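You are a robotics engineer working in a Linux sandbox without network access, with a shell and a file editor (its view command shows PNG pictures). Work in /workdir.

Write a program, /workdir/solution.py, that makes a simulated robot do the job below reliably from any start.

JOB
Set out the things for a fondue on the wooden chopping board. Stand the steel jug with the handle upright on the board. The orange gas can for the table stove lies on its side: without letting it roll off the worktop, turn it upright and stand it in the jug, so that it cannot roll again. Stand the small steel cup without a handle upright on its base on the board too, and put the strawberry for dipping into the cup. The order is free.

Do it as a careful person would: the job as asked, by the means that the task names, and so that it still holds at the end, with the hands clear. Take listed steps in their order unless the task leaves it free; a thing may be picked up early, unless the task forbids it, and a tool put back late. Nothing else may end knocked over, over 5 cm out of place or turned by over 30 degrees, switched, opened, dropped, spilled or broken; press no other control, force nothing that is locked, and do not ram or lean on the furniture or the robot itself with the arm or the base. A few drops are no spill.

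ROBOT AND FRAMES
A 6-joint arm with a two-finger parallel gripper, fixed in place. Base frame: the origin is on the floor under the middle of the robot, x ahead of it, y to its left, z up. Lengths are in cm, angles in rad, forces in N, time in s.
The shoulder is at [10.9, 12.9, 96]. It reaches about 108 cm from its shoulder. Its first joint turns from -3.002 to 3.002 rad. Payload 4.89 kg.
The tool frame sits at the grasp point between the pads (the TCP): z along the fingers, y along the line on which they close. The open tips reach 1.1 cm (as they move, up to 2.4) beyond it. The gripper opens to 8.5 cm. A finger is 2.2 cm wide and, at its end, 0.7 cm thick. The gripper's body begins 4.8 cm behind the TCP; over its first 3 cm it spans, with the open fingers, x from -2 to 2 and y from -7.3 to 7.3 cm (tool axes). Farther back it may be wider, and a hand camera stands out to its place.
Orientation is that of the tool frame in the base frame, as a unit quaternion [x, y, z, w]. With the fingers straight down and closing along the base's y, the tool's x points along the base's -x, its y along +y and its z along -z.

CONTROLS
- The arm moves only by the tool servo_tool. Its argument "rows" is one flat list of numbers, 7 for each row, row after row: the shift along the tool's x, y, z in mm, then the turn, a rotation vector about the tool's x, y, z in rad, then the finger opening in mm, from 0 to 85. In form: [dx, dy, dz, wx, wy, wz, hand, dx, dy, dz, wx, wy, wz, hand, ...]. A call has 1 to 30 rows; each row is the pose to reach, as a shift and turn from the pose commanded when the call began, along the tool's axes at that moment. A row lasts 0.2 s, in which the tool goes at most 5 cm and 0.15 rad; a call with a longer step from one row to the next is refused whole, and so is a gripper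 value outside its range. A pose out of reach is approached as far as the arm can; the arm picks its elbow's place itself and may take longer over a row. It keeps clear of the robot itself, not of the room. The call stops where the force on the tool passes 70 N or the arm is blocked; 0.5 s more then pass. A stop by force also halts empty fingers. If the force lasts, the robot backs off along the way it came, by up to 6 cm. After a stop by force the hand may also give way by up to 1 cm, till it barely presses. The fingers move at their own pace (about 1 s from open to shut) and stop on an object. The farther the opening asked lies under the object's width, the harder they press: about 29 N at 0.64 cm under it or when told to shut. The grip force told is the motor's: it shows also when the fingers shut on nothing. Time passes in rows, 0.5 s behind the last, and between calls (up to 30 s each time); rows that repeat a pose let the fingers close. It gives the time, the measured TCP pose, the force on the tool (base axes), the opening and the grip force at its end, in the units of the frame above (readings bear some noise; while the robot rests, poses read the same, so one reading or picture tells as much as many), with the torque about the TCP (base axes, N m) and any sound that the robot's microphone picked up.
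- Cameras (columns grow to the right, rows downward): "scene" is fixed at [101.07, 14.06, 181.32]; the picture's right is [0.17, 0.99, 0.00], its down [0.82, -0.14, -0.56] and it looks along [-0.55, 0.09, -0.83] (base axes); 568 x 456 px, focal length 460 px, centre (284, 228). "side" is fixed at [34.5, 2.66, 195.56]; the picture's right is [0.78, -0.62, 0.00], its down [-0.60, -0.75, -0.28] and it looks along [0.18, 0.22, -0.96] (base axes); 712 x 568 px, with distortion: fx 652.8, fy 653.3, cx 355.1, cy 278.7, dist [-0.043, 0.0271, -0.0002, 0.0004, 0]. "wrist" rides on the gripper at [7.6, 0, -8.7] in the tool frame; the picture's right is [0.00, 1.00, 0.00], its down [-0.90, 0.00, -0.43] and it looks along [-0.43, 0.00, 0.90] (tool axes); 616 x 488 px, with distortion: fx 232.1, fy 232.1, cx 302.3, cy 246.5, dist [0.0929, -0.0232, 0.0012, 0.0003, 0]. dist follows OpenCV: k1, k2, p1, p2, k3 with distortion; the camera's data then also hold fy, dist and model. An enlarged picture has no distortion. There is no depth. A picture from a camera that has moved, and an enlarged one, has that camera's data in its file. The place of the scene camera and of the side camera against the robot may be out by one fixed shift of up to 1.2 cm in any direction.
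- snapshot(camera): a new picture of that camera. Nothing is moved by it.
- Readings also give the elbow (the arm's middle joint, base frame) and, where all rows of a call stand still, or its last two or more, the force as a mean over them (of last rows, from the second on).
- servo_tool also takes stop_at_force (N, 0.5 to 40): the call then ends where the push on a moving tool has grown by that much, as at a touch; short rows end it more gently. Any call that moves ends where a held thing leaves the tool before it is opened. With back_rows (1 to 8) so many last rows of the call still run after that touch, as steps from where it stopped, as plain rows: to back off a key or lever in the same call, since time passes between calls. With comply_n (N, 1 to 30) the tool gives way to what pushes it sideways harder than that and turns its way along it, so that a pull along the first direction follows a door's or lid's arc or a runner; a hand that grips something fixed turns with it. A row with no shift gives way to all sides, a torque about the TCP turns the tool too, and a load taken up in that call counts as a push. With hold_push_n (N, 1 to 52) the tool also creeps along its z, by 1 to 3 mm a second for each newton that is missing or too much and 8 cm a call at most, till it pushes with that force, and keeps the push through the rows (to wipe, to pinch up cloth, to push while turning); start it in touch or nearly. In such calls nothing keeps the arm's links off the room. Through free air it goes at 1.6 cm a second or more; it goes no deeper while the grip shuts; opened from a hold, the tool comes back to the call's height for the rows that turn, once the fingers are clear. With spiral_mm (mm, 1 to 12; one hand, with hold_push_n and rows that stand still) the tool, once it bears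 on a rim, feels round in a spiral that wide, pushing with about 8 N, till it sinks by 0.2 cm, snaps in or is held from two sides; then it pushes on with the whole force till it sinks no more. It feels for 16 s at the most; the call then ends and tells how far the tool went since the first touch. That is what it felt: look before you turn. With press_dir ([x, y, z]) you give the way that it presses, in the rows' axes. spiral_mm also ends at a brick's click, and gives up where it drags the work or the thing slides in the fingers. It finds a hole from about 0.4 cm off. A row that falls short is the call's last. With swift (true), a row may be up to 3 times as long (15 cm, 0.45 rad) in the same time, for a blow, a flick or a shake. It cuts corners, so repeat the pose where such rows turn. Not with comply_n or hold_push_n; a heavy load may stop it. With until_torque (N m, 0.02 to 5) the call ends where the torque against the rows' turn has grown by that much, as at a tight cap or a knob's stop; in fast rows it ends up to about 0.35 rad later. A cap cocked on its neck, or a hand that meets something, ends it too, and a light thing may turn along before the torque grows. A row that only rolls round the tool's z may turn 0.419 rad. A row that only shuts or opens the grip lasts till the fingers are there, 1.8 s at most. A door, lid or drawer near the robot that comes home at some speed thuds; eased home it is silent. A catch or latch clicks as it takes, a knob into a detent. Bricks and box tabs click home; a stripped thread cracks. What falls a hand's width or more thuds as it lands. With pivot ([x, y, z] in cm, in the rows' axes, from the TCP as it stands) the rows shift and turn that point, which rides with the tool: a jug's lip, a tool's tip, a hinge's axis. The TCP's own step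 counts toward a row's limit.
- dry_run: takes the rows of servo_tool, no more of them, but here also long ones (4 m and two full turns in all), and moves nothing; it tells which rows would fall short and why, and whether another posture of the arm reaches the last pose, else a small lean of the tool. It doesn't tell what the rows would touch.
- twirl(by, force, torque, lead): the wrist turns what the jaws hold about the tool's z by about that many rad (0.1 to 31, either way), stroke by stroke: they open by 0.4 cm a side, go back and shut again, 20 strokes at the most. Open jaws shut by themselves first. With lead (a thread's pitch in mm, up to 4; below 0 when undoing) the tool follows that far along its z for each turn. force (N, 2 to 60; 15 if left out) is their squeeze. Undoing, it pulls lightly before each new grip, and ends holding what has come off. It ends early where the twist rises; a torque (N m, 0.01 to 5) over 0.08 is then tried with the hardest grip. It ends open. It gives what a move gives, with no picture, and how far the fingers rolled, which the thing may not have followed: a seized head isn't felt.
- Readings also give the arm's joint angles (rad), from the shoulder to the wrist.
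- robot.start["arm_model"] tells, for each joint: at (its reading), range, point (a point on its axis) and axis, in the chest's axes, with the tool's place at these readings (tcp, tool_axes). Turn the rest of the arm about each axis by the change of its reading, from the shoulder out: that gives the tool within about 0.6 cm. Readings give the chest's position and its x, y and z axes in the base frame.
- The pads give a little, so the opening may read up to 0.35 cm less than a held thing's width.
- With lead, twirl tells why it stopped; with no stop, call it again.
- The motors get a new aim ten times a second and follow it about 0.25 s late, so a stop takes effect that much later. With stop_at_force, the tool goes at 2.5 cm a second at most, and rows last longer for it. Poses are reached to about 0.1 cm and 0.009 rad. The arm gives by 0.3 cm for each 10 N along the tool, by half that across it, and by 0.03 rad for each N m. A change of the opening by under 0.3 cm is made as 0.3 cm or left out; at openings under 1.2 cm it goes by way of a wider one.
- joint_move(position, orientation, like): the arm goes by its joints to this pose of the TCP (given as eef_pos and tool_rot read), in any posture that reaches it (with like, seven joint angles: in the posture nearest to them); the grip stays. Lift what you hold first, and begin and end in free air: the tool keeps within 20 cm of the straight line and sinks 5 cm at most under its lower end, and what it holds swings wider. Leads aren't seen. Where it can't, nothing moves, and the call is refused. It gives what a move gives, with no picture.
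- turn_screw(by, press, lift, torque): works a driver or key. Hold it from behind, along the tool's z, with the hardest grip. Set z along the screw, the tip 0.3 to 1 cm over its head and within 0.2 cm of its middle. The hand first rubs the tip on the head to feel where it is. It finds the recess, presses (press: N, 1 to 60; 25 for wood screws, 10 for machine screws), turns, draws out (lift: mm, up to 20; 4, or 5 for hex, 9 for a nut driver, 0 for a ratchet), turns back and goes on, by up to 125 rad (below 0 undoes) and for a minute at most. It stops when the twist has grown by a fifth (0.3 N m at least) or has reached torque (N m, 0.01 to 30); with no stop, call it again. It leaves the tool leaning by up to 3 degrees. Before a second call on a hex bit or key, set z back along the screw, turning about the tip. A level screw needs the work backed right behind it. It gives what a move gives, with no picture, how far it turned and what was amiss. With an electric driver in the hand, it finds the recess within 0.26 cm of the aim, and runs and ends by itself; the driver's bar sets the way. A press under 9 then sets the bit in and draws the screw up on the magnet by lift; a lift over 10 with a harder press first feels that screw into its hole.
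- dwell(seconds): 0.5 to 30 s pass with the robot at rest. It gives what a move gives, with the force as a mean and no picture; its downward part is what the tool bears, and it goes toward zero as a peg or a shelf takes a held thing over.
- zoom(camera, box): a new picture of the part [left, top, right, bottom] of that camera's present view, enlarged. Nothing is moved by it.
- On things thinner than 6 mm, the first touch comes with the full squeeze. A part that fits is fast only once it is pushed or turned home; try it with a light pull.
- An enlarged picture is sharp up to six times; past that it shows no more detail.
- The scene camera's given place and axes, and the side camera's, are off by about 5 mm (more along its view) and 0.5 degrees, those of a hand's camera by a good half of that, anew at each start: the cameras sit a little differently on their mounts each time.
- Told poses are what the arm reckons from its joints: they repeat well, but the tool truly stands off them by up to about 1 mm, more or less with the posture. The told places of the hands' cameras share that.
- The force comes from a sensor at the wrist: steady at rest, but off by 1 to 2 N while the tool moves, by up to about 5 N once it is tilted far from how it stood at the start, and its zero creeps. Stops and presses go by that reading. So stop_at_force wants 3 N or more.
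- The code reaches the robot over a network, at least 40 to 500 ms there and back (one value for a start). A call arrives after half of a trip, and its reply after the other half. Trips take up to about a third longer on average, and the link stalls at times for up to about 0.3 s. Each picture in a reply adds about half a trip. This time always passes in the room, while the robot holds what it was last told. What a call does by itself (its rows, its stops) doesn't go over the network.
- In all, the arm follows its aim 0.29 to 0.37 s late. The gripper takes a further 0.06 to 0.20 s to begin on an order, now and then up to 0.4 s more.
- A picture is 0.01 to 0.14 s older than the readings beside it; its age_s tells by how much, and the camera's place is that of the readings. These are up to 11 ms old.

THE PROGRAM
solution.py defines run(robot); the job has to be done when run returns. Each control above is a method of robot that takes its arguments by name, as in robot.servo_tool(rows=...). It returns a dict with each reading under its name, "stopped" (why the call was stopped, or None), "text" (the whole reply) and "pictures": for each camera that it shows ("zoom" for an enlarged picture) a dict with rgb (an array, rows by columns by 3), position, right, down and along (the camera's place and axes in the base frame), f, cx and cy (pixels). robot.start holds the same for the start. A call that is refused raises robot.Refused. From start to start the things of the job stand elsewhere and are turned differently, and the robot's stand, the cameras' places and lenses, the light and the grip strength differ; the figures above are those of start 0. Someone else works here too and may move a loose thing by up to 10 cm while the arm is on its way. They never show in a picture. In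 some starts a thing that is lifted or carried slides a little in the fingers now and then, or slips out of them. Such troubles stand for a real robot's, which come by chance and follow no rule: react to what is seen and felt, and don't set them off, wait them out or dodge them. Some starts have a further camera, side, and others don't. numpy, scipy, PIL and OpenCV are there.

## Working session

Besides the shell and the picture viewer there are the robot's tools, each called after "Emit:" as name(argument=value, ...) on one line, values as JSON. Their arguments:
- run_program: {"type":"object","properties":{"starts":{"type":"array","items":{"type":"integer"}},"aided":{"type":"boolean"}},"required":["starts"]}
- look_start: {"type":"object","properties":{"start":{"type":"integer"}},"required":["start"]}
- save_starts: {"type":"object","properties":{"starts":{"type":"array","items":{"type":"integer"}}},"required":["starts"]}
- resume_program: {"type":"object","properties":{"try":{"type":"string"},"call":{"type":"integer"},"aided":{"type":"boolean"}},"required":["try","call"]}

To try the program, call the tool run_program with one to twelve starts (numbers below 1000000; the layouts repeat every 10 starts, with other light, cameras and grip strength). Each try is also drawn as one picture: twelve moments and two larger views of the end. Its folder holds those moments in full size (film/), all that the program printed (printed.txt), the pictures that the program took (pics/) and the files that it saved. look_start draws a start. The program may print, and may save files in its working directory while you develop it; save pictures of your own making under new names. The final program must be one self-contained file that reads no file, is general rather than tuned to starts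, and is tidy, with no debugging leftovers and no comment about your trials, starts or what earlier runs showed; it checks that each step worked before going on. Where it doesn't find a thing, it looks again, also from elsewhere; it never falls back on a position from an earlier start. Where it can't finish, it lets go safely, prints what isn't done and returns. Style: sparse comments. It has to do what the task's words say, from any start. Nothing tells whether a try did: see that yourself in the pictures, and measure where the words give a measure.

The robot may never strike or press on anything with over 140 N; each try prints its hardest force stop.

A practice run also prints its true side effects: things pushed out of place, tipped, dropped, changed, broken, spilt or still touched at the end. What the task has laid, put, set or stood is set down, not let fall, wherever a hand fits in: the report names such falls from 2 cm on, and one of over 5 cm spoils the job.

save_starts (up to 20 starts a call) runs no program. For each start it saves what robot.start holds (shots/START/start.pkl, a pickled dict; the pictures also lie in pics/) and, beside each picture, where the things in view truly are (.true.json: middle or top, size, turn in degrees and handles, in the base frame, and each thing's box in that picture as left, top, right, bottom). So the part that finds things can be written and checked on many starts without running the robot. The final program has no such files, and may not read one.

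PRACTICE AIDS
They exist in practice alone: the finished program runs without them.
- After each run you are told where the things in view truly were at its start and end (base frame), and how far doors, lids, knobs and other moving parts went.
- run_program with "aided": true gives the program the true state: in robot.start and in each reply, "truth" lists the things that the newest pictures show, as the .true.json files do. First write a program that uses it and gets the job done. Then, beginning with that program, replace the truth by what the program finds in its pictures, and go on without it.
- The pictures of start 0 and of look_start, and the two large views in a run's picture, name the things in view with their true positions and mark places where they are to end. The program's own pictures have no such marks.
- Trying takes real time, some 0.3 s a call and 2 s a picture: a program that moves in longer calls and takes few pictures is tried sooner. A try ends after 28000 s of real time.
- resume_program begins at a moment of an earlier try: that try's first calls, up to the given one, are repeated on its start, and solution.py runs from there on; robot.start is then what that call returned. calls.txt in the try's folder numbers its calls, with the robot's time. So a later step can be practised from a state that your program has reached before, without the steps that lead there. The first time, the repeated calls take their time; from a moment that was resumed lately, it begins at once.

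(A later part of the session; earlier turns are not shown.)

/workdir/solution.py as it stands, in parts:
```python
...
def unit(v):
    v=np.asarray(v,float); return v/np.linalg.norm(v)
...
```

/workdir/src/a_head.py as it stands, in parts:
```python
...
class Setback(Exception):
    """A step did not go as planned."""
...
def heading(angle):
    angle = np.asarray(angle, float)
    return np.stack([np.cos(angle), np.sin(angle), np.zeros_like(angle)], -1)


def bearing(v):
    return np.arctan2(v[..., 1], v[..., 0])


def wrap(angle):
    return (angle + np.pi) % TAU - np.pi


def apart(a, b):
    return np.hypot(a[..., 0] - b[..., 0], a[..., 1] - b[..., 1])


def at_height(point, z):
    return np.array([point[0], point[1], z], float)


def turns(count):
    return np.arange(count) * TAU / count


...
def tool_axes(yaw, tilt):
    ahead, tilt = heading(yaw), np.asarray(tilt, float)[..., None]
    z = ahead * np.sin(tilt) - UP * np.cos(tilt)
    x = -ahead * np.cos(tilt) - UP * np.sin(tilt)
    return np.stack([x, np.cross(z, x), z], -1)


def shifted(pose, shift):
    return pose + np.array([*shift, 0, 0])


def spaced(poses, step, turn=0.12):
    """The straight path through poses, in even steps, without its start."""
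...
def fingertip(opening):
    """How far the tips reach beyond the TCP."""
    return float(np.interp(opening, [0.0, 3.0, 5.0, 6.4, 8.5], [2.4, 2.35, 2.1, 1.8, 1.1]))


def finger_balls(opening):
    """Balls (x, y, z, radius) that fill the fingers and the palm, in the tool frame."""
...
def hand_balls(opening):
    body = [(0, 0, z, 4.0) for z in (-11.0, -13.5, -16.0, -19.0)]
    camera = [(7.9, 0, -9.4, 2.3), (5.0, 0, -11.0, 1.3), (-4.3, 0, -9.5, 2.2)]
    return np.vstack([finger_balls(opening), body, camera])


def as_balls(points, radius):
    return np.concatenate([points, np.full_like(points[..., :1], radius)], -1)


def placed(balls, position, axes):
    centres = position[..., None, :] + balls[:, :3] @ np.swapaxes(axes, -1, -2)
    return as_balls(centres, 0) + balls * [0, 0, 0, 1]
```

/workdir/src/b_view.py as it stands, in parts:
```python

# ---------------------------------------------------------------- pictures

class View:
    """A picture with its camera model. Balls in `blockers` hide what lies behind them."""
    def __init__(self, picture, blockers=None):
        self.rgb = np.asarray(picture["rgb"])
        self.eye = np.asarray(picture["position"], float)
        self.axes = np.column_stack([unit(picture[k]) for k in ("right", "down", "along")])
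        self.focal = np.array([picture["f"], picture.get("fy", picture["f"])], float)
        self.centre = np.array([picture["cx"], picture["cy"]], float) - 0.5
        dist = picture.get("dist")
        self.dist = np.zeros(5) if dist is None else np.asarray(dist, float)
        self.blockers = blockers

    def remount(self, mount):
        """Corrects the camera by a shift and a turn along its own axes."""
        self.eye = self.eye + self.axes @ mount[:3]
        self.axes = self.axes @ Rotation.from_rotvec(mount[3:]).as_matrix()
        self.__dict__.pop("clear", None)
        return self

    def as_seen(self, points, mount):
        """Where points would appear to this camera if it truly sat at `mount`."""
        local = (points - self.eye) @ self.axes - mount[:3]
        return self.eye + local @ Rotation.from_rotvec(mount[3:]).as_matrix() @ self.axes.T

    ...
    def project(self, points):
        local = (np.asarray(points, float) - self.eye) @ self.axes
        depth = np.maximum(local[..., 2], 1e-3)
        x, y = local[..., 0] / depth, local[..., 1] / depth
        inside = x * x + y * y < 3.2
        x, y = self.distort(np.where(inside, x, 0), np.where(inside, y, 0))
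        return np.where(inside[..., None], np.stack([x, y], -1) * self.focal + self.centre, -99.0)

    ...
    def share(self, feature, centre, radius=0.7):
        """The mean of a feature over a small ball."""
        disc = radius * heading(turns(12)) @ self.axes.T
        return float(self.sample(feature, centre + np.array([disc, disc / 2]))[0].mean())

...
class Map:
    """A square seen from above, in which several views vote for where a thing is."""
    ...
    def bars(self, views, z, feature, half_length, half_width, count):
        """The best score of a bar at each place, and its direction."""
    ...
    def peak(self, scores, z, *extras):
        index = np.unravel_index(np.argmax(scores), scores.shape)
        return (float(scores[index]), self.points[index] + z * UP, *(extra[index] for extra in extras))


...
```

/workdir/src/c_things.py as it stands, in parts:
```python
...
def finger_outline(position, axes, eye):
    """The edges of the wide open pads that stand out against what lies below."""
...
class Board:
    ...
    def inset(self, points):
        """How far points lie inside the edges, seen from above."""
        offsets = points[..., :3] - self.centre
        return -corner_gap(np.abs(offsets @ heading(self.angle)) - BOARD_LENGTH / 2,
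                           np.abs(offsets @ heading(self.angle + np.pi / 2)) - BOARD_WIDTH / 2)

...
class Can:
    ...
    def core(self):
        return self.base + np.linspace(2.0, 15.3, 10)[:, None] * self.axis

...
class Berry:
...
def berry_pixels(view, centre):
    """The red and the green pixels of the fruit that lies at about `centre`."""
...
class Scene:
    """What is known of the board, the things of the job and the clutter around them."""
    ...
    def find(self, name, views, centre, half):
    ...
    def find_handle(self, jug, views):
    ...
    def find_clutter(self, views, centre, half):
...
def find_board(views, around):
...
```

```bash
cd /workdir; cat > src/d_arm.py <<'E'


# ---------------------------------------------------------------- the arm

class Arm:
    def __init__(self, robot):
        self.robot = robot
        self.read(robot.start)
        self.grip = OPEN
        self.mount = np.zeros(6)
        model = robot.start["arm_model"]
        points, axes = np.array(model["point"], float), np.array(model["axis"], float)
        self.base = points[0] + robot.start["chest position"]
        self.upper, self.fore = (np.linalg.norm(np.cross(points[b] - points[a], axes[1])) for a, b in ((1, 3), (3, 4)))
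        self.offset = (points[5] - points[0]) @ axes[1]
        self.link = (points[6] - points[5]) @ unit(np.cross(axes[6], axes[1]))
        self.hand = (np.array(model["tcp"]) - points[5]) @ axes[6]

    def read(self, reading):
        self.reading = reading
        self.position = np.array(reading["eef_pos"], float)
        self.axes = Rotation.from_quat(reading["tool_rot"]).as_matrix()
        self.opening = reading["opening"]

    @property
    def pose(self):
        yaw = bearing(self.axes[:, 1]) - np.pi / 2
        return self.posed(self.position, yaw, np.arctan2(self.axes[:, 2] @ heading(yaw), -self.axes[2, 2]))

    def azimuth(self, point):
        return bearing(point[:3] - self.base)

    def posed(self, position, yaw, tilt=0.0):
        """A pose whose yaw is counted so that no move winds the wrist through its stop."""
        neutral = self.azimuth(position) - np.arcsin(min(self.offset / apart(position, self.base), 1))
        return np.array([*position, neutral + wrap(yaw - neutral), tilt])

    def posture(self, poses):
        """Whether poses are well within reach, and balls that fill the arm there."""
        axes = tool_axes(poses[:, 3], poses[:, 4])
        wrist = poses[:, :3] - self.hand * axes[..., 2] - self.base
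        radius = np.hypot(wrist[:, 0], wrist[:, 1])
        side = heading(bearing(wrist) - np.arcsin(np.minimum(self.offset / radius, 1)) + np.pi / 2)
        link = np.cross(axes[..., 2], side)
        end = wrist - self.link * unit(link) - self.offset * side
        span = np.linalg.norm(end, axis=1, keepdims=True)
        roll = np.arctan2((side * axes[..., 0]).sum(1), (side * axes[..., 1]).sum(1))
        able = ((span[:, 0] > 24) & (span[:, 0] < self.upper + self.fore - 1.3) & (radius > self.offset + 8)
                & (np.linalg.norm(link, axis=1) > 0.4) & (np.abs(roll) < 2.7))
        along = (span ** 2 + self.upper ** 2 - self.fore ** 2) / (2 * span)
        elbow = (along * end + np.sqrt(np.maximum(self.upper ** 2 - along ** 2, 0)) * np.cross(end, side)) / span
        centres = [wrist, wrist + 4 * axes[..., 2], end + self.offset * side, end + self.offset * side / 2]
        centres += [elbow + (end - elbow) * k for k in np.linspace(0, 1, 6)]
        centres += [elbow * k + self.offset * side for k in (0.6, 0.8, 1.0)]
        return able, as_balls(self.base + np.stack(centres, 1), 5.5)

    def raised(self, pose, height):
        """The pose lifted towards a height, as far as the arm reaches."""
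        ladder = np.array([shifted(pose, UP * rise) for rise in np.linspace(0, max(height - pose[2], 0), 20)])
        return ladder[max(int(np.cumprod(self.posture(ladder)[0]).sum()) - 1, 0)]

    def servo(self, poses, **options):
        turned = Rotation.from_matrix(self.axes.T @ tool_axes(poses[:, 3], poses[:, 4])).as_rotvec()
        rows = np.column_stack([(poses[:, :3] - self.position) @ self.axes * 10, turned, [self.grip * 10] * len(poses)])
        self.read(self.robot.servo_tool(rows=np.vstack([rows, rows[-1]]).ravel().tolist(), **options))
        return self.reading["stopped"]

    def move(self, *poses, step=4.0, touch=None):
        """Goes through the poses. Gives "touch" or "slip" if that ended the move early."""
        options = {} if touch is None else {"stop_at_force": touch}
        path = spaced([self.pose, *poses], step)
        parts = [path[first:first + 24] for first in range(0, len(path), 24)]
        for part in parts + [path[-1:]]:
            if part is not parts[0] and len(part) == 1 and self.is_at(part[0], 0.04):
                continue
            if np.linalg.norm(part[0, :3] - self.position) > 4.8 or np.abs(part[0] - self.pose)[3:].max() > 0.14:
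                break
            stopped = self.servo(part, **options)
            if stopped and "held thing" in stopped:
                return "slip"
            if stopped and touch is not None:
                return "touch"
            if stopped:
                raise Setback(stopped)
        if not self.is_at(path[-1], 0.5):
            raise Setback("the arm fell short of a pose")
        return None

    def is_at(self, pose, slack):
        error = self.pose - pose
        return np.linalg.norm(error[:3]) < slack and np.abs(error[3:]).max() < 0.004 + slack / 10

    def set_grip(self, opening, rows=2):
        self.grip = opening
        self.read(self.robot.servo_tool(rows=[0, 0, 0, 0, 0, 0, float(opening) * 10] * rows))

    def squeeze(self):
        forces = [self.robot.dwell(seconds=0.5)["gripper_force"] for _ in range(3)]
        return np.mean(forces + [self.reading["gripper_force"]])

    def look(self, hidden=None):
        """A picture from the hand. `hidden` are balls in the tool frame that block its view."""
        balls = finger_balls(self.opening) if hidden is None else hidden
        picture = self.robot.snapshot(camera="wrist")["pictures"]["wrist"]
        return View(picture, placed(balls, self.position, self.axes)).remount(self.mount)

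    def look_closely(self, view, point, half):
        column, row = view.project(point)
        reach = half * view.focal[0] / np.linalg.norm(point - view.eye)
        box = np.clip([column - reach, row - reach, column + reach, row + reach], 0, view.rgb.shape[1::-1] * 2)
        picture = self.robot.zoom(camera="wrist", box=[int(v) for v in box])["pictures"]["zoom"]
        return View(picture).remount(self.mount)
E
cat > src/e_job.py <<'E'


# ---------------------------------------------------------------- the job

@dataclass
class Grasp:
    pose: np.ndarray
    opening: float
    width: float
    depth: float  # how far back along `way` the fingers are level with the thing's top
    way: np.ndarray

    def hover(self, gap):
        return shifted(self.pose, self.way * (self.depth + gap))


@dataclass
class Load:
    name: str
    thing: object  # as it was when taken
    grasp: Grasp
    balls: np.ndarray  # in the tool frame
    way_out: list


class Job:
    STEPS = {"jug": "the jug is not on the board", "can": "the gas can is not standing in the jug",
             "cup": "the cup is not on the board", "berry": "the strawberry is not in the cup"}

    def __init__(self, robot):
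        self.robot = robot
        self.arm = Arm(robot)
        self.scene = None
        self.load = None

    # ---- planning

    def cheapest(self, options, opening, skip=()):
        """Of options (cost, poses, result), the result whose path is in reach, roomy and cheap."""
        carried = hand_balls(opening) if self.load is None else np.vstack([hand_balls(opening), self.load.balls])
        lowest, choice = np.inf, None
        for cost, poses, result in sorted(options, key=lambda option: option[0]):
            if cost >= lowest:
                break
            path = np.vstack([poses[0], spaced(poses, 2.0, 0.2)])
            able, links = self.arm.posture(path)
            if not able[1:].all():
                continue
            balls = placed(carried, path[:, :3], tool_axes(path[:, 3], path[:, 4]))
            gaps = self.scene.gaps(np.concatenate([balls, links], 1), skip)
            cost += 3 * (np.maximum(1 - gaps / MARGIN, 0) ** 2).sum() + 20 * max(0.6 - gaps[1:].min(), 0)
            if cost < lowest and gaps[1:].min() > min(0.1, gaps[0] - 0.1):
                lowest, choice = cost, result
        if choice is None:
            raise Setback("no clear way for the hand")
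        return choice

    def route(self, goal):
        start = self.arm.pose
        sideways = heading(bearing(goal - start) + np.pi / 2)
        detours = (0, -8, 8, -16, 16) if apart(start, goal) > 6 else (0,)
        options = []
        for height in np.arange(min(start[2], goal[2]), max(start[2], self.scene.worktop + 44) + 1, 1.5):
            first, last = self.arm.raised(start, height), self.arm.raised(goal, height)
            for detour in detours:
                via = self.arm.raised(shifted((first + last) / 2, detour * sideways), height)
                poses = np.array([start, first, via, last, goal])
                length = np.linalg.norm(np.diff(poses[:, :3], axis=0), axis=1).sum()
                options.append((0.05 * length + (0.02 if self.load is None else 0.25) * via[2], poses, poses[1:]))
        return self.cheapest(options, self.arm.opening)

    def travel(self, goal):
        for _ in range(4):
            slipped = self.arm.move(*self.route(goal), step=4.0 if self.load is None else 2.5)
            if self.load is not None:
                self.check_hold()
            if not slipped:
                return
        raise Setback("the load keeps slipping")

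    def turn_cost(self, pose):
        return 0.4 * abs(pose[3] - self.arm.azimuth(pose)) + 0.4 * abs(pose[3] - self.arm.pose[3])

    # ---- looking

    def overview(self, azimuth, radius, height, tilt=0.0):
        """A picture from high above everything."""
        goal = self.arm.posed(at_height(self.arm.base + radius * heading(azimuth), height), azimuth, tilt)
        if self.scene is None:
            self.arm.move(self.arm.raised(self.arm.pose, height), goal)
        else:
            self.travel(goal)
        return self.arm.look()

    def set_up(self):
        """Finds the board and all else, then calibrates the hand camera over the board."""
        arm, pictures = self.arm, self.robot.start["pictures"]
        area, height = Map(arm.base, 90, 1.5), arm.base[2] - 3
        scores, _ = area.bars([View(pictures["scene"]), View(pictures["wrist"])], height, "wood",
                              BOARD_LENGTH / 2, BOARD_WIDTH / 2, 18)
        _, rough = area.peak(scores, height)
        for swing in (0, -0.5, 0.5, -1.0, -1.5):
            view = self.overview(arm.azimuth(rough) + swing, 50, height + 42)
            board = find_board([view], at_height(view.eye, height))
            if board is not None:
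                break
        else:
            raise Setback("the board was not found")
        self.scene = Scene(board)
        views = self.survey()
        self.calibrate(views)
        self.take_stock(views)

    def calibrate(self, views):
        arm, board = self.arm, self.scene.board
        yaw = arm.azimuth(board.centre)
        self.travel(arm.posed(board.centre + 8 * UP - 7 * heading(yaw), yaw))
        fingers = arm.look(np.zeros((0, 4)))

        def outline(p, view):
            if view is fingers:
                points, across, used = finger_outline(arm.position, arm.axes, view.eye)
            else:
                points, across, used = Board(p[:3], p[3]).outline(view.eye)
            return view.as_seen(points, p[4:]), across, used

        spread = [2, 2, 2, 0.1, 0.8, 0.8, 0.8, 0.01, 0.01, 0.01]
        p, support = fit(outline, [*board.centre, board.angle, *np.zeros(6)], spread, views + [fingers], "warmth",
                         (1.0, 0.7, 0.4, 0.25))
        if support < 0.6:
            raise Setback("the hand camera could not be calibrated")
        self.scene.board, arm.mount = Board(p[:3], p[3]), p[4:]
        for view in views:
            view.remount(arm.mount)

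    def survey(self):
        """Pictures of the worktop from the board round to straight ahead, and wider if need be."""
        board = self.scene.board
        side = self.arm.azimuth(board.centre)
        fan = np.linspace(side, side - np.copysign(max(abs(side), 0.8), side), 3) + np.copysign(0.1, side)
        height, views = board.centre[2] + 42, []
        for stops in ([(a, 46, 0) for a in fan] + [(a, 68, 0.15) for a in fan[::-1]],
                      [(a, 56, 0.1) for a in np.linspace(2 * fan[0] - fan[1], 2 * fan[2] - fan[1], 6)]):
            views += [self.overview(azimuth, radius, height, tilt) for azimuth, radius, tilt in stops]
            self.take_stock(views)
            if None not in self.scene.things.values():
                break
        return views

    def take_stock(self, views):
        middle = np.mean([view.eye for view in views], 0)
        middle += 12 * heading(self.arm.azimuth(middle))
        self.scene.find_clutter(views, middle, 60)
        for name in self.scene.things:
            self.note(name, self.scene.find(name, views, middle, 60), views)

    def note(self, name, thing, views):
        self.scene.things[name] = thing
        if name == "jug" and thing is not None:
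            thing.handle = self.scene.find_handle(thing, views)

    def sight(self, name, view=None):
        """Finds a thing afresh from where the hand is. Gives how far it lies from where it was."""
        known, view = self.scene.things[name], view or self.arm.look()
        found = self.scene.find(name, [view], known.centre, 13)
        if found is None:
            return None
        self.note(name, found, [view])
        return float(np.linalg.norm(found.centre - known.centre))

    def confirm(self, name):
        moved = self.sight(name)
        if moved is None:
            raise Setback(f"the {name} is out of sight")
        return moved

    def is_done(self, name):
        things = self.scene.things
        thing = things[name]
        if thing is None:
            return False
        if name in ("jug", "cup"):
            return self.scene.board.inset(thing.foot) > thing.shape.rim + 0.5
        holder = things["jug" if name == "can" else "cup"]
        return holder is not None and apart(thing.centre, holder.foot) < holder.shape.rim - 1

    # ---- taking and leaving

    def home_in(self, name, grasps):
        """Sinks over a thing, looking and correcting, until the open fingers are around it."""
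        gap = HIGH_HOVER
        for _ in range(10):
            options = [(cost + self.turn_cost(grasp.pose), [grasp.hover(5.0), grasp.pose], grasp)
                       for cost, grasp in grasps(self.scene.things[name])]
            grasp = self.choose_grasp(name, options)
            if gap == LOW_HOVER and self.arm.is_at(grasp.hover(gap), 0.3):
                self.arm.set_grip(grasp.opening)
                self.arm.move(grasp.hover(gap))
                blocked = self.arm.move(grasp.pose, step=0.5, touch=5)
                if not blocked and (self.sight(name) or 0) < 0.6:
                    return grasp
                self.arm.move(grasp.hover(gap))
            else:
                hover = grasp.hover(gap)
                self.travel(hover if grasp.way[2] < 0.9 else self.arm.raised(grasp.hover(LOW_HOVER), hover[2]))
            gap = LOW_HOVER if self.confirm(name) < 2 else HIGH_HOVER
        raise Setback(f"the fingers did not get around the {name}")

    def choose_grasp(self, name, options):
        for opening in sorted({grasp.opening for _, _, grasp in options}, reverse=True):
            try:
                return self.cheapest([option for option in options if option[2].opening == opening], opening, [name])
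            except Setback:
                continue
        raise Setback(f"no room to grasp the {name}")

    def take(self, name, grasp):
        arm, thing = self.arm, self.scene.things[name]
        balls = thing.balls()
        balls[:, :3] = (balls[:, :3] - arm.position) @ arm.axes
        self.load, self.scene.things[name] = Load(name, thing, grasp, balls, [grasp.pose]), None
        self.check_hold()
        start, top = arm.pose, arm.raised(arm.pose, arm.position[2] + 5)[2]
        options = []
        for aside in (0, -1.5, 1.5, -2.5, 2.5):
            clear = shifted(start, aside * arm.axes[:, 1] + 2.6 * UP)
            way = [clear, shifted(clear, UP * max(top - clear[2], 0))]
            options.append((0.3 * abs(aside), [start, *way], way))
        self.load.way_out += self.cheapest(options, arm.opening)
        arm.move(*self.load.way_out[1:], step=1.0)
        self.check_hold()

    def holds(self):
        if self.load.name == "berry":
            view, centre = self.arm.look(), self.arm.position + self.arm.axes @ self.load.balls[0, :3]
            return view.share("red", centre) + view.share("green", centre) > 0.55
        return abs(self.arm.opening - self.load.grasp.width) < 0.4

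    def check_hold(self):
        if not self.holds():
            raise Setback(f"the {self.load.name} is not in the fingers")

    def lower(self, pose, early):
        """Lowers the load until it rests, which has to be at most `early` above the pose."""
        for _ in range(3):
            outcome = self.arm.move(shifted(pose, -0.9 * UP), step=0.25, touch=4.5)
            self.check_hold()
            if outcome == "touch" and self.arm.position[2] < pose[2] + 0.4:
                return
        if outcome != "touch" or self.arm.position[2] > pose[2] + early:
            raise Setback(f"the {self.load.name} did not come to rest where it should")

    def let_go(self, way):
        grasp = self.load.grasp
        self.arm.set_grip(grasp.opening)
        self.load = None
        self.arm.move(shifted(self.arm.pose, way * (grasp.depth + LOW_HOVER)), step=1.0)

    def recover(self):
        """Puts back what is still held, and frees the hand."""
        arm, load = self.arm, self.load
        if load is not None and self.holds():
            self.travel(load.way_out[-1])
            arm.move(*load.way_out[-2::-1], step=0.3, touch=4.5)
            self.let_go(load.grasp.way)
        elif load is not None and arm.is_at(load.grasp.pose, 1.0):
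            self.let_go(load.grasp.way)
        self.load = None
        arm.move(arm.raised(arm.pose, self.scene.worktop + 24), step=0.5, touch=8)
        arm.set_grip(OPEN)

    # ---- the jug and the cup

    def vessel_grasps(self, vessel):
        top = at_height(vessel.foot, vessel.top)
        for side in turns(24):
            if vessel.shape is CUP:
                pose = self.arm.posed(top - 0.8 * UP, side)
                yield 0.0, Grasp(pose, OPEN, 2 * CUP.rim - 0.2, 0.8 + fingertip(OPEN), UP)
            off_balance = 0.0 if vessel.handle is None else abs(wrap(side - vessel.handle - np.pi))
            for quarter, tilt in product((-np.pi / 2, np.pi / 2), (0.0, 0.25, 0.5)):
                pose = self.arm.posed(top + (vessel.shape.rim - 0.07) * heading(side) - 0.8 * UP, side + quarter, tilt)
                yield 1.5 * off_balance + 6 * tilt, Grasp(pose, 3.2, 0.65, 3.5, UP)

    def spots(self, name):
        """Places on the board, by how far each is from the best: the jug's on the can's side."""
        board, things = self.scene.board, self.scene.things
        along, across = heading(board.angle), heading(board.angle + np.pi / 2)
        other = things["can" if name == "jug" else "jug"]
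        side = 1 if other is None or (other.centre - board.centre) @ along > 0 else -1
        best = board.centre + side * along * (7 if name == "jug" else -10)
        spots = [best + a * along + b * across for a, b in product(range(-24, 25, 3), (-6, -3, 0, 3, 6))]
        return [(apart(spot, best), spot) for spot in spots if board.inset(spot) > 8.5]

    def place_vessel(self, name):
        arm = self.arm
        grasp = self.home_in(name, self.vessel_grasps)
        arm.set_grip(0)
        self.take(name, grasp)
        vessel = self.load.thing
        options = []
        for (distance, spot), turn in product(self.spots(name), np.arange(-3, 4) * 0.5):
            offset = Rotation.from_rotvec(turn * UP).apply(grasp.pose[:3] - vessel.foot)
            pose = arm.posed(spot + offset, grasp.pose[3] + turn, grasp.pose[4])
            options.append((0.3 * distance + self.turn_cost(pose), [shifted(pose, 8 * UP), shifted(pose, 2.5 * UP)],
                            (pose, spot)))
        pose, spot = self.cheapest(options, grasp.opening)
        self.travel(shifted(pose, 2.5 * UP))
        self.lower(pose, 2.5)
        self.let_go(UP)
        self.scene.things[name] = replace(vessel, foot=spot)
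        arm.move(shifted(arm.pose, HIGH_HOVER * UP))
        self.confirm(name)

    # ---- the gas can

    def can_grasps(self, can):
        yaws = turns(24) if can.standing else [bearing(can.axis)]
        for yaw, lean, opening, rise in product(yaws, (0.35, 0.5, 0.62, 0.75), (OPEN, 7.7), (0.0, 0.5)):
            tilt = (np.pi / 2 if can.standing else np.arcsin(can.axis[2])) - lean
            pose = self.arm.posed(can.base + CAN_GRIP * can.axis + rise * UP, yaw, tilt)
            way = -tool_axes(yaw, tilt)[:, 2] if can.standing else UP
            yield 4 * abs(lean - 0.55) + 4 * rise, Grasp(pose, opening, 2 * CAN_RADIUS, 5.5, way)

    def can_in_hand(self, view, believed):
        """The can in the tool frame, as the picture shows it."""
        position, axes = self.arm.position, self.arm.axes

        def held(p):
            axis = np.array([-np.sin(p[0]), p[3], -np.cos(p[0])])
            return Can(p[1] * np.array([axis[2], 0, -axis[0]]) + [0, p[2], 0] - CAN_GRIP * axis, unit(axis))

        def outline(p, view):
            can = held(p)
            points, across, used = Can(position + axes @ can.base, axes @ can.axis).outline(view.eye)
            return points, across, used & (np.arange(len(used)) % 30 < 19) & (np.arange(len(used)) < 60)

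        tilt = np.arctan2(-believed.axis[0], -believed.axis[2])
        fits = [fit(outline, [tilt + lean, 0, 0, 0], [0.3, 1.0, 0.2, 0.02], [view], "redness", (0.8, 0.4, 0.2), 0.1)
                for lean in (0, -0.2, 0.2, -0.4, 0.4, 0.6)]
        p, support = max(fits, key=lambda pair: pair[1])
        if support < 0.5:
            raise Setback("the can does not sit in the fingers as it should")
        return held(p)

    def upright(self, held, foot, yaw):
        """The pose at which the held can stands on `foot`."""
        tilt = np.arctan2(-held.axis[0], -held.axis[2])
        return self.arm.posed(foot - tool_axes(yaw, tilt) @ held.base, yaw, tilt)

    def way_into_jug(self, held):
        jug, options = self.scene.things["jug"], []
        for yaw in self.arm.pose[3] + turns(24):
            pose = self.upright(held, jug.foot + VESSEL_FLOOR * UP, yaw)
            back = shifted(pose, -tool_axes(*pose[3:])[:, 2] * 7)
            options.append((abs(pose[3] - self.arm.pose[3]), [shifted(pose, 14 * UP), pose, back], pose))
        load, self.load = self.load, None
        try:
            return self.cheapest(options, OPEN, ["jug"])
        finally:
            self.load = load

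    def place_can(self):
        arm = self.arm
        grasp = self.home_in("can", self.can_grasps)
        arm.set_grip(0)
        can = self.scene.things["can"]
        held = Can((can.base - arm.position) @ arm.axes, can.axis @ arm.axes)
        self.take("can", grasp)

        def look():
            hidden = np.vstack([finger_balls(arm.opening), as_balls(held.core(), CAN_RADIUS + 0.5)])
            view = arm.look(hidden)
            bare = View(view.picture).remount(arm.mount)
            return view, self.can_in_hand(bare, held)

        for back, aside in ((6, 6), (6, 6), (6, -6), (15, 7), (15, -7)):
            inside = self.way_into_jug(held)
            aside *= np.sign((arm.position - inside[:3]) @ heading(inside[3] + np.pi / 2)) if aside == 6 else 1
            self.travel(shifted(inside, 14.2 * UP - back * heading(inside[3]) + aside * heading(inside[3] + np.pi / 2)))
            view, held = look()
            self.load.balls = held.balls()
            moved = self.sight("jug", view)
            if moved is not None and moved < 1.5:
                break
        else:
            raise Setback("the jug is out of sight")
        for _ in range(3):
            inside = self.way_into_jug(held)
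            self.travel(shifted(inside, 14.2 * UP))
            before, held = held, look()[1]
            if np.linalg.norm(held.base - before.base) < 0.4:
                break
        self.lower(inside, 2.2)
        self.let_go(-arm.axes[:, 2])
        self.scene.things["can"] = Can(self.scene.things["jug"].foot + VESSEL_FLOOR * UP, UP)

    # ---- the strawberry

    def berry_grasps(self, berry):
        leaves = 0.0 if berry.leaves is None else berry.leaves
        for turn, opening, tilt in product(turns(24), (4.6, 3.7), (0.0, 0.3)):
            askew = 0.0 if berry.leaves is None else abs(np.sin(turn))
            fingers = tool_axes(leaves + turn, tilt)[:, 2]
            pose = self.arm.posed(berry.centre - fingers * (fingertip(2.8) - 0.55), leaves + turn, tilt)
            yield 12 * askew ** 2 + 10 * tilt, Grasp(pose, opening, 2 * BERRY_RADIUS, 2.0, UP)

    def gauge_berry(self):
        """The strawberry's reach to either side along the closing line, from the TCP."""
        arm, berry = self.arm, self.scene.things["berry"]
        view = arm.look_closely(arm.look(), berry.centre, 4.5)
        red, _ = berry_pixels(view, berry.centre)
        if len(red) < 100:
            raise Setback("the berry is out of sight")
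        rays = view.rays(red) @ arm.axes
        eye = (view.eye - arm.position) @ arm.axes
        distance = np.linalg.norm(((berry.centre - view.eye) @ arm.axes)[[0, 2]])
        return np.percentile(eye[1] + distance * rays[:, 1] / np.hypot(rays[:, 0], rays[:, 2]), [0.05, 99.95])

    def pinch(self, width):
        """Closes in steps too fine to bruise, each from a wider opening, until the pads touch."""
        for opening in np.arange(width + 0.15, width - 0.3, -0.015):
            self.arm.set_grip(opening + 0.35, 1)
            self.arm.set_grip(opening)
            if self.arm.squeeze() > 0.3:
                return
        self.arm.set_grip(width + 1.2)
        raise Setback("the fingers did not touch the berry")

    def place_berry(self):
        arm = self.arm
        grasp = self.home_in("berry", self.berry_grasps)
        left, right = self.gauge_berry()
        arm.move(shifted(arm.pose, arm.axes[:, 1] * (left + right) / 2))
        self.pinch(right - left)
        self.take("berry", grasp)
        width = arm.grip

        def over_cup(gap, yaw):
            cup = self.scene.things["cup"]
            return arm.posed(at_height(cup.foot, cup.top + fingertip(width) + gap), yaw)

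        options = [(self.turn_cost(over_cup(0, yaw)), [over_cup(5, yaw), over_cup(-CUP_DIP, yaw)], yaw)
                   for yaw in arm.pose[3] + turns(24)]
        yaw = self.cheapest(options, width, ["cup"])
        gap = 4.5
        for _ in range(6):
            self.travel(over_cup(gap, yaw))
            moved = self.confirm("cup")
            if gap < 4.5 and moved < 0.1:
                break
            gap = 2.0 if moved < 2 else 4.5
        arm.move(over_cup(gap, yaw))
        arm.move(over_cup(-CUP_DIP, yaw), step=0.3, touch=3)
        if arm.position[2] > over_cup(-CUP_DIP + 0.8, yaw)[2]:
            arm.move(over_cup(gap, yaw), step=1.0)
            raise Setback("the fingers did not get into the cup")
        arm.set_grip(width + 0.32, 4)
        arm.set_grip(width)
        arm.move(over_cup(4.5, yaw), step=1.0)
        if self.holds():
            raise Setback("the berry stayed in the fingers")
        self.load = None
        self.scene.things["berry"] = Berry(self.scene.things["cup"].foot + (VESSEL_FLOOR + BERRY_RADIUS) * UP)

    # ---- all of it

    def left_to_do(self):
        return [name for name in self.STEPS if self.scene is None or not self.is_done(name)]

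    def carry_out(self):
        self.set_up()
        steps = {"jug": lambda: self.place_vessel("jug"), "can": self.place_can,
                 "cup": lambda: self.place_vessel("cup"), "berry": self.place_berry}
        needs = {"can": "jug", "berry": "cup"}
        tries = dict.fromkeys(steps, 0)
        for _ in range(24):
            left = self.left_to_do()
            ready = [name for name in left if self.scene.things[name] is not None and needs.get(name) not in left
                     and tries[name] < 6]
            if not ready:
                self.survey()
                if self.left_to_do() == left:
                    return
                continue
            name = min(ready, key=lambda name: tries[name] // 2)
            tries[name] += 1
            try:
                steps[name]()
            except Setback as setback:
                print(f"Trying again: {setback}.")
                self.recover()
                self.survey()


def run(robot):
    job = Job(robot)
    try:
        job.carry_out()
    except (Setback, robot.Refused) as trouble:
        print(f"Stopping: {trouble}.")
    for name in job.left_to_do():
        print(f"Not done: {Job.STEPS[name]}.")
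E
sed -i 's|        self.rgb = np.asarray(picture\["rgb"\])|        self.picture = picture\n        self.rgb = np.asarray(picture["rgb"])|' src/b_view.py
cat > dev/wrap.py <<'E'


# ======== development harness
import pickle as _pk, time as _tm, traceback as _tb
_LOG = open('log.txt', 'w'); _PICS = []; _STATE = {}
def say(*a):
    print(*[np.round(x, 2).tolist() if isinstance(x, (np.ndarray, float, np.floating)) else x for x in a], file=_LOG); _LOG.flush()
class _Robot:
    def __init__(s, r): s.r = r; s.start = r.start; s.Refused = r.Refused; s.n = 0; s.t0 = _tm.time(); s.last = r.start
    def __getattr__(s, k):
        def call(**kw):
            s.n += 1
            if s.n > 2500 or _tm.time() - s.t0 > 3000: raise RuntimeError('watchdog')
            o = getattr(s.r, k)(**kw)
            if 'eef_pos' in o and k != 'dwell' and not o.get('pictures'):
                say('  #%d' % s.n, k, len(kw.get('rows', [])) // 7, kw.get('stop_at_force', ''), 't', o['time'], o['eef_pos'], 'op', o['opening'], o['gripper_force'], 'F', o.get('mean force', o['wrist_force']), (o['stopped'] or '')[:40], o.get('sound', '') or ('SOUND ' + o['text'][-120:] if 'thud' in o['text'] else ''))
            if o.get('pictures'):
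                a = _STATE['job'].arm
                _PICS.append(dict(n=s.n, pic=list(o['pictures'].values())[0], truth=o.get('truth'), p=a.position, R=a.axes, open=a.opening, mount=a.mount.copy(), load=_STATE['job'].load and _STATE['job'].load.name))
                say('  #%d' % s.n, k, 'pic', len(_PICS) - 1)
            return o
        return call
def _trace(cls, name, show=lambda s, r: r):
    f = getattr(cls, name)
    def g(s, *a, **k):
        say('>', name, *[x for x in a if isinstance(x, (str, float, int, np.ndarray))])
        try: r = f(s, *a, **k)
        except Setback as e:
            say('<', name, 'SETBACK', e); raise
        say('<', name, show(s, r)); return r
    setattr(cls, name, g)
np.set_printoptions(precision=2, suppress=True, linewidth=250)
_fit = fit
def fit(*a, **k):
    r = _fit(*a, **k); say('     fit', a[4], r[0], r[1]); return r
for _n in ('travel', 'home_in', 'take', 'holds', 'lower', 'let_go', 'recover', 'can_in_hand', 'gauge_berry', 'pinch', 'way_into_jug'): _trace(Job, _n)
_trace(Job, 'take_stock', lambda s, r: (s.scene.things, np.array(s.scene.clutter)[-5:, :2].round(1).tolist()))
_trace(Job, 'sight', lambda s, r: (r, s.scene.things))
_trace(Job, 'calibrate', lambda s, r: (s.scene.board, s.arm.mount[:3], np.degrees(s.arm.mount[3:])))
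_init = Job.__init__
def _i(s, r): _STATE['job'] = s; _init(s, r)
Job.__init__ = _i
_run = run
def run(robot):
    try: _run(_Robot(robot))
    finally:
        for e in _PICS: e['pic'] = dict(e['pic'], rgb=cv2.imencode('.png', e['pic']['rgb'])[1])
        _pk.dump(_PICS, open('log.pkl', 'wb'))
E
cat > dev/build.sh <<'E'
#!/bin/bash
cd /workdir; if [ "$1" = final ]; then cat src/*.py > solution.py; else cat src/*.py dev/wrap.py $1 > solution.py; fi; python3 -m py_compile solution.py; wc -l solution.py
E
chmod +x dev/build.sh
cat > dev/x1.py <<'E'
def _co(self):
    self.set_up()
    a=self.arm; b=self.scene.board; yaw=a.azimuth(b.centre)
    for dy,tl in ((1.5,0.),(-1.5,0.),(0,0.45),(1.5,-0.6),(-1.5,-.6)):
        z=tool_axes(yaw+dy,tl)[:,2]
        try: self.travel(a.posed(b.centre+4*heading(yaw)-26*z,yaw+dy,tl)); a.look()
        except Setback: pass
Job.carry_out=_co
E
dev/build.sh dev/x1.py; du -sh runs; df -h /workdir | tail -1
```

```text
1324 solution.py
586M	runs
/dev/vda        252G  2.1G   80G   3% /
```

Emit:
run_program(starts=[0,1,2,3,4,5,6,7,8,9], aided=true)

```text
start 0: the program ran to its end; ended at 12 s after 10 calls; force stops 0; side effects: none; picture: runs/010_start0/film.png
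truly, at the start (base frame, cm): steel jug middle [71.0, 30.1, 96.5], turned 45.0 degrees; chopping board top [37.0, 32.8, 92.9], turned -37.0 degrees; butane cartridge middle [48.9, 54.9, 93.7], turned 45.0 degrees; jug top [69.6, 28.6, 90.9], turned 45.0 degrees; steel cup middle [76.4, 8.5, 94.4], turned 56.0 degrees; strawberry middle [65.9, 3.6, 91.5], turned -56.0 degrees
truly, at the end (base frame, cm): steel jug middle [71.0, 30.1, 96.5], turned 45.0 degrees; chopping board top [37.0, 32.8, 92.9], turned -37.0 degrees; butane cartridge middle [48.9, 54.9, 93.7], turned 45.0 degrees; jug top [69.6, 28.6, 90.9], turned 45.0 degrees; steel cup middle [76.4, 8.5, 94.4], turned 56.0 degrees; strawberry middle [65.9, 3.6, 91.5], turned -56.0 degrees
Stopping: no clear way for the hand.
Not done: the jug is not on the board.
Not done: the gas can is not standing in the jug.
Not done: the cup is not on the board.
Not done: the strawberry is not in the cup.

start 1: the program ran to its end; ended at 15 s after 12 calls; force stops 0; side effects: none; picture: runs/010_start1/film.png
truly, at the start (base frame, cm): steel jug middle [83.1, 21.7, 96.5], turned 45.0 degrees; chopping board top [39.7, 31.2, 92.9], turned -38.0 degrees; butane cartridge middle [61.0, 46.5, 93.7], turned 45.0 degrees; jug top [81.7, 20.2, 90.9], turned 45.0 degrees; steel cup middle [67.2, 10.4, 94.4], turned 33.0 degrees; strawberry middle [83.8, 2.6, 91.5], turned -90.0 degrees
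truly, at the end (base frame, cm): steel jug middle [83.1, 21.7, 96.5], turned 45.0 degrees; chopping board top [39.7, 31.2, 92.9], turned -38.0 degrees; butane cartridge middle [61.0, 46.5, 93.7], turned 45.0 degrees; jug top [81.7, 20.2, 90.9], turned 45.0 degrees; steel cup middle [67.2, 10.4, 94.4], turned 33.0 degrees; strawberry middle [83.8, 2.6, 91.5], turned -90.0 degrees
Stopping: no clear way for the hand.
Not done: the jug is not on the board.
Not done: the gas can is not standing in the jug.
Not done: the cup is not on the board.
Not done: the strawberry is not in the cup.

start 2: the program ran to its end; ended at 17 s after 12 calls; force stops 0; side effects: none; picture: runs/010_start2/film.png
truly, at the start (base frame, cm): steel jug middle [58.6, 46.9, 96.5], turned 80.0 degrees; chopping board top [28.2, 38.4, 92.9], turned -50.0 degrees; butane cartridge middle [49.5, 65.0, 93.7], turned 45.0 degrees; jug top [58.3, 44.8, 90.9], turned 80.0 degrees; steel cup middle [73.7, 16.3, 94.4], turned 73.0 degrees; strawberry middle [55.1, 25.1, 91.5], turned -73.0 degrees; chopping board middle [28.2, 38.4, 91.7], turned -50.0 degrees
truly, at the end (base frame, cm): steel jug middle [58.6, 46.9, 96.5], turned 80.0 degrees; chopping board top [28.2, 38.4, 92.9], turned -50.0 degrees; butane cartridge middle [49.5, 65.0, 93.7], turned 45.0 degrees; jug top [58.3, 44.8, 90.9], turned 80.0 degrees; steel cup middle [73.7, 16.3, 94.4], turned 73.0 degrees; strawberry middle [55.1, 25.1, 91.5], turned -73.0 degrees
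Stopping: no clear way for the hand.
Not done: the jug is not on the board.
Not done: the gas can is not standing in the jug.
Not done: the cup is not on the board.
Not done: the strawberry is not in the cup.

start 3: the program ran to its end; ended at 16 s after 12 calls; force stops 0; side effects: none; picture: runs/010_start3/film.png
truly, at the start (base frame, cm): steel jug middle [73.8, 30.3, 96.5], turned -144.0 degrees; chopping board top [31.1, 35.9, 92.9], turned -43.0 degrees; butane cartridge middle [51.3, 46.1, 93.7], turned 45.0 degrees; jug top [75.5, 31.6, 90.9], turned -144.0 degrees; steel cup middle [83.3, 20.3, 94.4], turned 148.0 degrees; strawberry middle [57.7, 5.8, 91.5], turned 125.0 degrees
truly, at the end (base frame, cm): steel jug middle [73.8, 30.3, 96.5], turned -144.0 degrees; chopping board top [31.1, 35.9, 92.9], turned -43.0 degrees; butane cartridge middle [51.3, 46.1, 93.7], turned 45.0 degrees; jug top [75.5, 31.6, 90.9], turned -144.0 degrees; steel cup middle [83.3, 20.3, 94.4], turned 148.0 degrees; strawberry middle [57.7, 5.8, 91.5], turned 125.0 degrees
Stopping: no clear way for the hand.
Not done: the jug is not on the board.
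Not done: the gas can is not standing in the jug.
Not done: the cup is not on the board.
Not done: the strawberry is not in the cup.

start 4: the program ran to its end; ended at 12 s after 11 calls; force stops 0; side effects: none; picture: runs/010_start4/film.png
truly, at the start (base frame, cm): steel jug middle [71.6, 21.6, 96.5], turned 141.0 degrees; chopping board top [33.0, 36.4, 92.9], turned -33.0 degrees; butane cartridge middle [52.9, 54.6, 93.7], turned 45.0 degrees; jug top [73.2, 20.3, 90.9], turned 141.0 degrees; steel cup middle [66.4, 8.6, 94.4], turned 126.0 degrees; strawberry middle [50.1, -2.8, 91.5], turned -125.0 degrees; chopping board middle [33.0, 36.4, 91.7], turned -33.0 degrees; sesame oil bottle middle [69.3, 49.5, 102.0], turned -106.0 degrees
truly, at the end (base frame, cm): steel jug middle [71.6, 21.6, 96.5], turned 141.0 degrees; chopping board top [33.0, 36.4, 92.9], turned -33.0 degrees; butane cartridge middle [52.9, 54.6, 93.7], turned 45.0 degrees; jug top [73.2, 20.3, 90.9], turned 141.0 degrees; steel cup middle [66.4, 8.6, 94.4], turned 126.0 degrees; strawberry middle [50.1, -2.8, 91.5], turned -125.0 degrees
Stopping: no clear way for the hand.
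Not done: the jug is not on the board.
Not done: the gas can is not standing in the jug.
Not done: the cup is not on the board.
Not done: the strawberry is not in the cup.

start 5: the program ran to its end; ended at 16 s after 12 calls; force stops 0; side effects: none; picture: runs/010_start5/film.png
truly, at the start (base frame, cm): steel jug middle [71.7, 30.7, 96.5], turned 45.0 degrees; chopping board top [32.4, 37.3, 92.9], turned 130.0 degrees; butane cartridge middle [49.5, 55.5, 93.7], turned 45.0 degrees; jug top [70.2, 29.2, 90.9], turned 45.0 degrees; steel cup middle [71.8, -0.8, 94.4], turned -58.0 degrees; strawberry middle [60.8, -2.9, 91.5], turned -92.0 degrees; chopping board middle [32.4, 37.3, 91.7], turned 130.0 degrees; sesame oil bottle middle [66.0, 50.4, 102.0], turned -106.0 degrees
truly, at the end (base frame, cm): steel jug middle [71.7, 30.7, 96.5], turned 45.0 degrees; chopping board top [32.4, 37.3, 92.9], turned 130.0 degrees; butane cartridge middle [49.5, 55.5, 93.7], turned 45.0 degrees; jug top [70.2, 29.2, 90.9], turned 45.0 degrees; steel cup middle [71.8, -0.8, 94.4], turned -58.0 degrees; strawberry middle [60.8, -2.9, 91.5], turned -92.0 degrees
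Stopping: no clear way for the hand.
Not done: the jug is not on the board.
Not done: the gas can is not standing in the jug.
Not done: the cup is not on the board.
Not done: the strawberry is not in the cup.

start 6: the program ran to its end; ended at 15 s after 12 calls; force stops 0; side effects: none; picture: runs/010_start6/film.png
truly, at the start (base frame, cm): steel jug middle [89.5, 29.4, 96.5], turned 45.0 degrees; chopping board top [44.9, 37.1, 92.9], turned -18.0 degrees; butane cartridge middle [67.4, 54.3, 93.7], turned 45.0 degrees; jug top [88.0, 27.9, 90.9], turned 45.0 degrees; steel cup middle [88.7, 8.3, 94.4], turned 59.0 degrees; strawberry middle [67.7, 7.1, 91.5], turned -89.0 degrees
truly, at the end (base frame, cm): steel jug middle [89.5, 29.4, 96.5], turned 45.0 degrees; chopping board top [44.9, 37.1, 92.9], turned -18.0 degrees; butane cartridge middle [67.4, 54.3, 93.7], turned 45.0 degrees; jug top [88.0, 27.9, 90.9], turned 45.0 degrees; steel cup middle [88.7, 8.3, 94.4], turned 59.0 degrees; strawberry middle [67.7, 7.1, 91.5], turned -89.0 degrees
Stopping: no clear way for the hand.
Not done: the jug is not on the board.
Not done: the gas can is not standing in the jug.
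Not done: the cup is not on the board.
Not done: the strawberry is not in the cup.

start 7: the program ran to its end; ended at 14 s after 12 calls; force stops 0; side effects: none; picture: runs/010_start7/film.png
truly, at the start (base frame, cm): steel jug middle [83.4, 10.7, 96.5], turned -144.0 degrees; chopping board top [40.9, 36.5, 92.9], turned 136.0 degrees; butane cartridge middle [50.1, 56.1, 93.7], turned 45.0 degrees; jug top [85.1, 12.0, 90.9], turned -144.0 degrees; steel cup middle [67.0, 11.6, 94.4], turned -37.0 degrees; strawberry middle [50.7, 9.6, 91.5], turned 131.0 degrees; chopping board middle [40.9, 36.5, 91.7], turned 136.0 degrees; sesame oil bottle middle [66.5, 51.0, 102.0], turned -106.0 degrees
truly, at the end (base frame, cm): steel jug middle [83.4, 10.7, 96.5], turned -144.0 degrees; chopping board top [40.9, 36.5, 92.9], turned 136.0 degrees; butane cartridge middle [50.1, 56.1, 93.7], turned 45.0 degrees; steel cup middle [67.0, 11.6, 94.4], turned -37.0 degrees; strawberry middle [50.7, 9.6, 91.5], turned 131.0 degrees
Stopping: no clear way for the hand.
Not done: the jug is not on the board.
Not done: the gas can is not standing in the jug.
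Not done: the cup is not on the board.
Not done: the strawberry is not in the cup.

start 8: the program ran to its end; ended at 13 s after 11 calls; force stops 0; side effects: none; picture: runs/010_start8/film.png
truly, at the start (base frame, cm): steel jug middle [63.8, 29.8, 96.5], turned 45.0 degrees; chopping board top [30.1, 33.0, 92.9], turned -37.0 degrees; butane cartridge middle [41.6, 54.7, 93.7], turned 45.0 degrees; jug top [62.3, 28.4, 90.9], turned 45.0 degrees; steel cup middle [67.2, 13.6, 94.4], turned -10.0 degrees; strawberry middle [53.1, -5.4, 91.5], turned 46.0 degrees; chopping board middle [30.1, 33.0, 91.7], turned -37.0 degrees; sesame oil bottle middle [58.1, 49.6, 102.0], turned -106.0 degrees; steel mixing bowl middle [45.3, 68.0, 94.3], turned -45.0 degrees
truly, at the end (base frame, cm): steel jug middle [63.8, 29.8, 96.5], turned 45.0 degrees; chopping board top [30.1, 33.0, 92.9], turned -37.0 degrees; butane cartridge middle [41.6, 54.7, 93.7], turned 45.0 degrees; jug top [62.3, 28.4, 90.9], turned 45.0 degrees; steel cup middle [67.2, 13.6, 94.4], turned -10.0 degrees; strawberry middle [53.1, -5.4, 91.5], turned 46.0 degrees
Stopping: no clear way for the hand.
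Not done: the jug is not on the board.
Not done: the gas can is not standing in the jug.
Not done: the cup is not on the board.
Not done: the strawberry is not in the cup.

start 9: the program ran to its end; ended at 16 s after 11 calls; force stops 0; side effects: none; picture: runs/010_start9/film.png
truly, at the start (base frame, cm): steel jug middle [88.5, 16.0, 96.5], turned -26.0 degrees; chopping board top [40.8, 34.7, 92.9], turned -22.0 degrees; butane cartridge middle [61.5, 60.5, 93.7], turned 45.0 degrees; jug top [86.7, 16.9, 90.9], turned -26.0 degrees; steel cup middle [67.7, 4.9, 94.4], turned -47.0 degrees; strawberry middle [78.9, -7.2, 91.5], turned -70.0 degrees; chopping board middle [40.8, 34.7, 91.7], turned -22.0 degrees
truly, at the end (base frame, cm): steel jug middle [88.5, 16.0, 96.5], turned -26.0 degrees; chopping board top [40.8, 34.7, 92.9], turned -22.0 degrees; butane cartridge middle [61.5, 60.5, 93.7], turned 45.0 degrees; jug top [86.7, 16.9, 90.9], turned -26.0 degrees; steel cup middle [67.7, 4.9, 94.4], turned -47.0 degrees; strawberry middle [78.9, -7.2, 91.5], turned -70.0 degrees
Stopping: no clear way for the hand.
Not done: the jug is not on the board.
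Not done: the gas can is not standing in the jug.
Not done: the cup is not on the board.
Not done: the strawberry is not in the cup.
```

```bash
cd /workdir; python3 - <<'E'
p='/workdir/src/e_job.py'; s=open(p).read()
s=s.replace("[(a, 68, 0.15) for a in fan[::-1]]","[(a, 68, 0.25) for a in fan[::-1]]")
s=s.replace("""        goal = self.arm.posed(at_height(self.arm.base + radius * heading(azimuth), height), azimuth, tilt)
""","""        goal = self.arm.posed(at_height(self.arm.base + radius * heading(azimuth), height - 12), azimuth, tilt)
        goal = self.arm.raised(goal, height)
""")
open(p,'w').write(s)
E
dev/build.sh dev/x1.py; head -40 runs/010_start0/log.txt
```

```text
1325 solution.py
  #1 servo_tool 12  t 3.2 [39.64, 37.0, 134.99] op 8.52 0.0 F [0.3, -0.1, -0.2]  
  #2 snapshot pic 0
     fit warmth [37.41, 32.68, 92.4, 2.49] 1.0
> travel [34.41, 36.18, 134.4, 0.91, 0.0]
  #3 servo_tool 3  t 5.3 [34.47, 36.16, 134.43] op 8.52 0.0 F [0.6, 0.2, -0.1]  
  #4 servo_tool 2  t 6.4 [34.36, 36.18, 134.45] op 8.52 0.1 F [0.6, -0.4, 0.0]  
< travel None
  #5 snapshot pic 1
> travel [46.31, 22.16, 134.4, 0.5, 0.0]
  #6 servo_tool 7  t 8.7 [46.34, 22.15, 134.38] op 8.52 0.2 F [0.4, 0.3, 0.0]  
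< travel None
  #7 snapshot pic 2
> travel [51.77, 4.59, 134.4, 0.1, 0.0]
  #8 servo_tool 7  t 11.0 [51.77, 4.6, 134.48] op 8.52 0.1 F [0.4, 0.4, 0.1]  
  #9 servo_tool 2  t 12.1 [51.74, 4.62, 134.37] op 8.52 0.1 F [0.1, 0.0, -0.2]  
< travel None
  #10 snapshot pic 3
> travel [73.66, 6.79, 134.4, 0.1, 0.15]
< travel SETBACK no clear way for the hand
```

Emit:
run_program(starts=[0], aided=true)

```text
start 0: the program ran to its end; ended at 66 s after 38 calls; force stops 0; side effects: none; picture: runs/011_start0/film.png
truly, at the start (base frame, cm): steel jug middle [71.0, 30.1, 96.5], turned 45.0 degrees; chopping board top [37.0, 32.8, 92.9], turned -37.0 degrees; butane cartridge middle [48.9, 54.9, 93.7], turned 45.0 degrees; jug top [69.6, 28.6, 90.9], turned 45.0 degrees; steel cup middle [76.4, 8.5, 94.4], turned 56.0 degrees; strawberry middle [65.9, 3.6, 91.5], turned -56.0 degrees
truly, at the end (base frame, cm): steel jug middle [71.0, 30.1, 96.5], turned 45.0 degrees; chopping board top [37.0, 32.8, 92.9], turned -37.0 degrees; butane cartridge middle [48.9, 54.9, 93.7], turned 45.0 degrees; jug top [69.6, 28.6, 90.9], turned 45.0 degrees; steel cup middle [76.4, 8.5, 94.4], turned 56.0 degrees; strawberry middle [65.9, 3.6, 91.5], turned -56.0 degrees; chopping board middle [37.0, 32.8, 91.7], turned -37.0 degrees; sesame oil bottle middle [65.3, 49.8, 102.0], turned -106.0 degrees; soy sauce bottle middle [75.9, 47.7, 100.5], turned -100.0 degrees; sea salt canister middle [88.0, 30.0, 96.5], turned -106.0 degrees
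truly, parts that move: top island spatula drawer slides from 0 (shut) to 610 (open) mm: 0 at the start, 0 to 0 on the way, 0 at the end
Not done: the jug is not on the board.
Not done: the gas can is not standing in the jug.
Not done: the cup is not on the board.
Not done: the strawberry is not in the cup.
```

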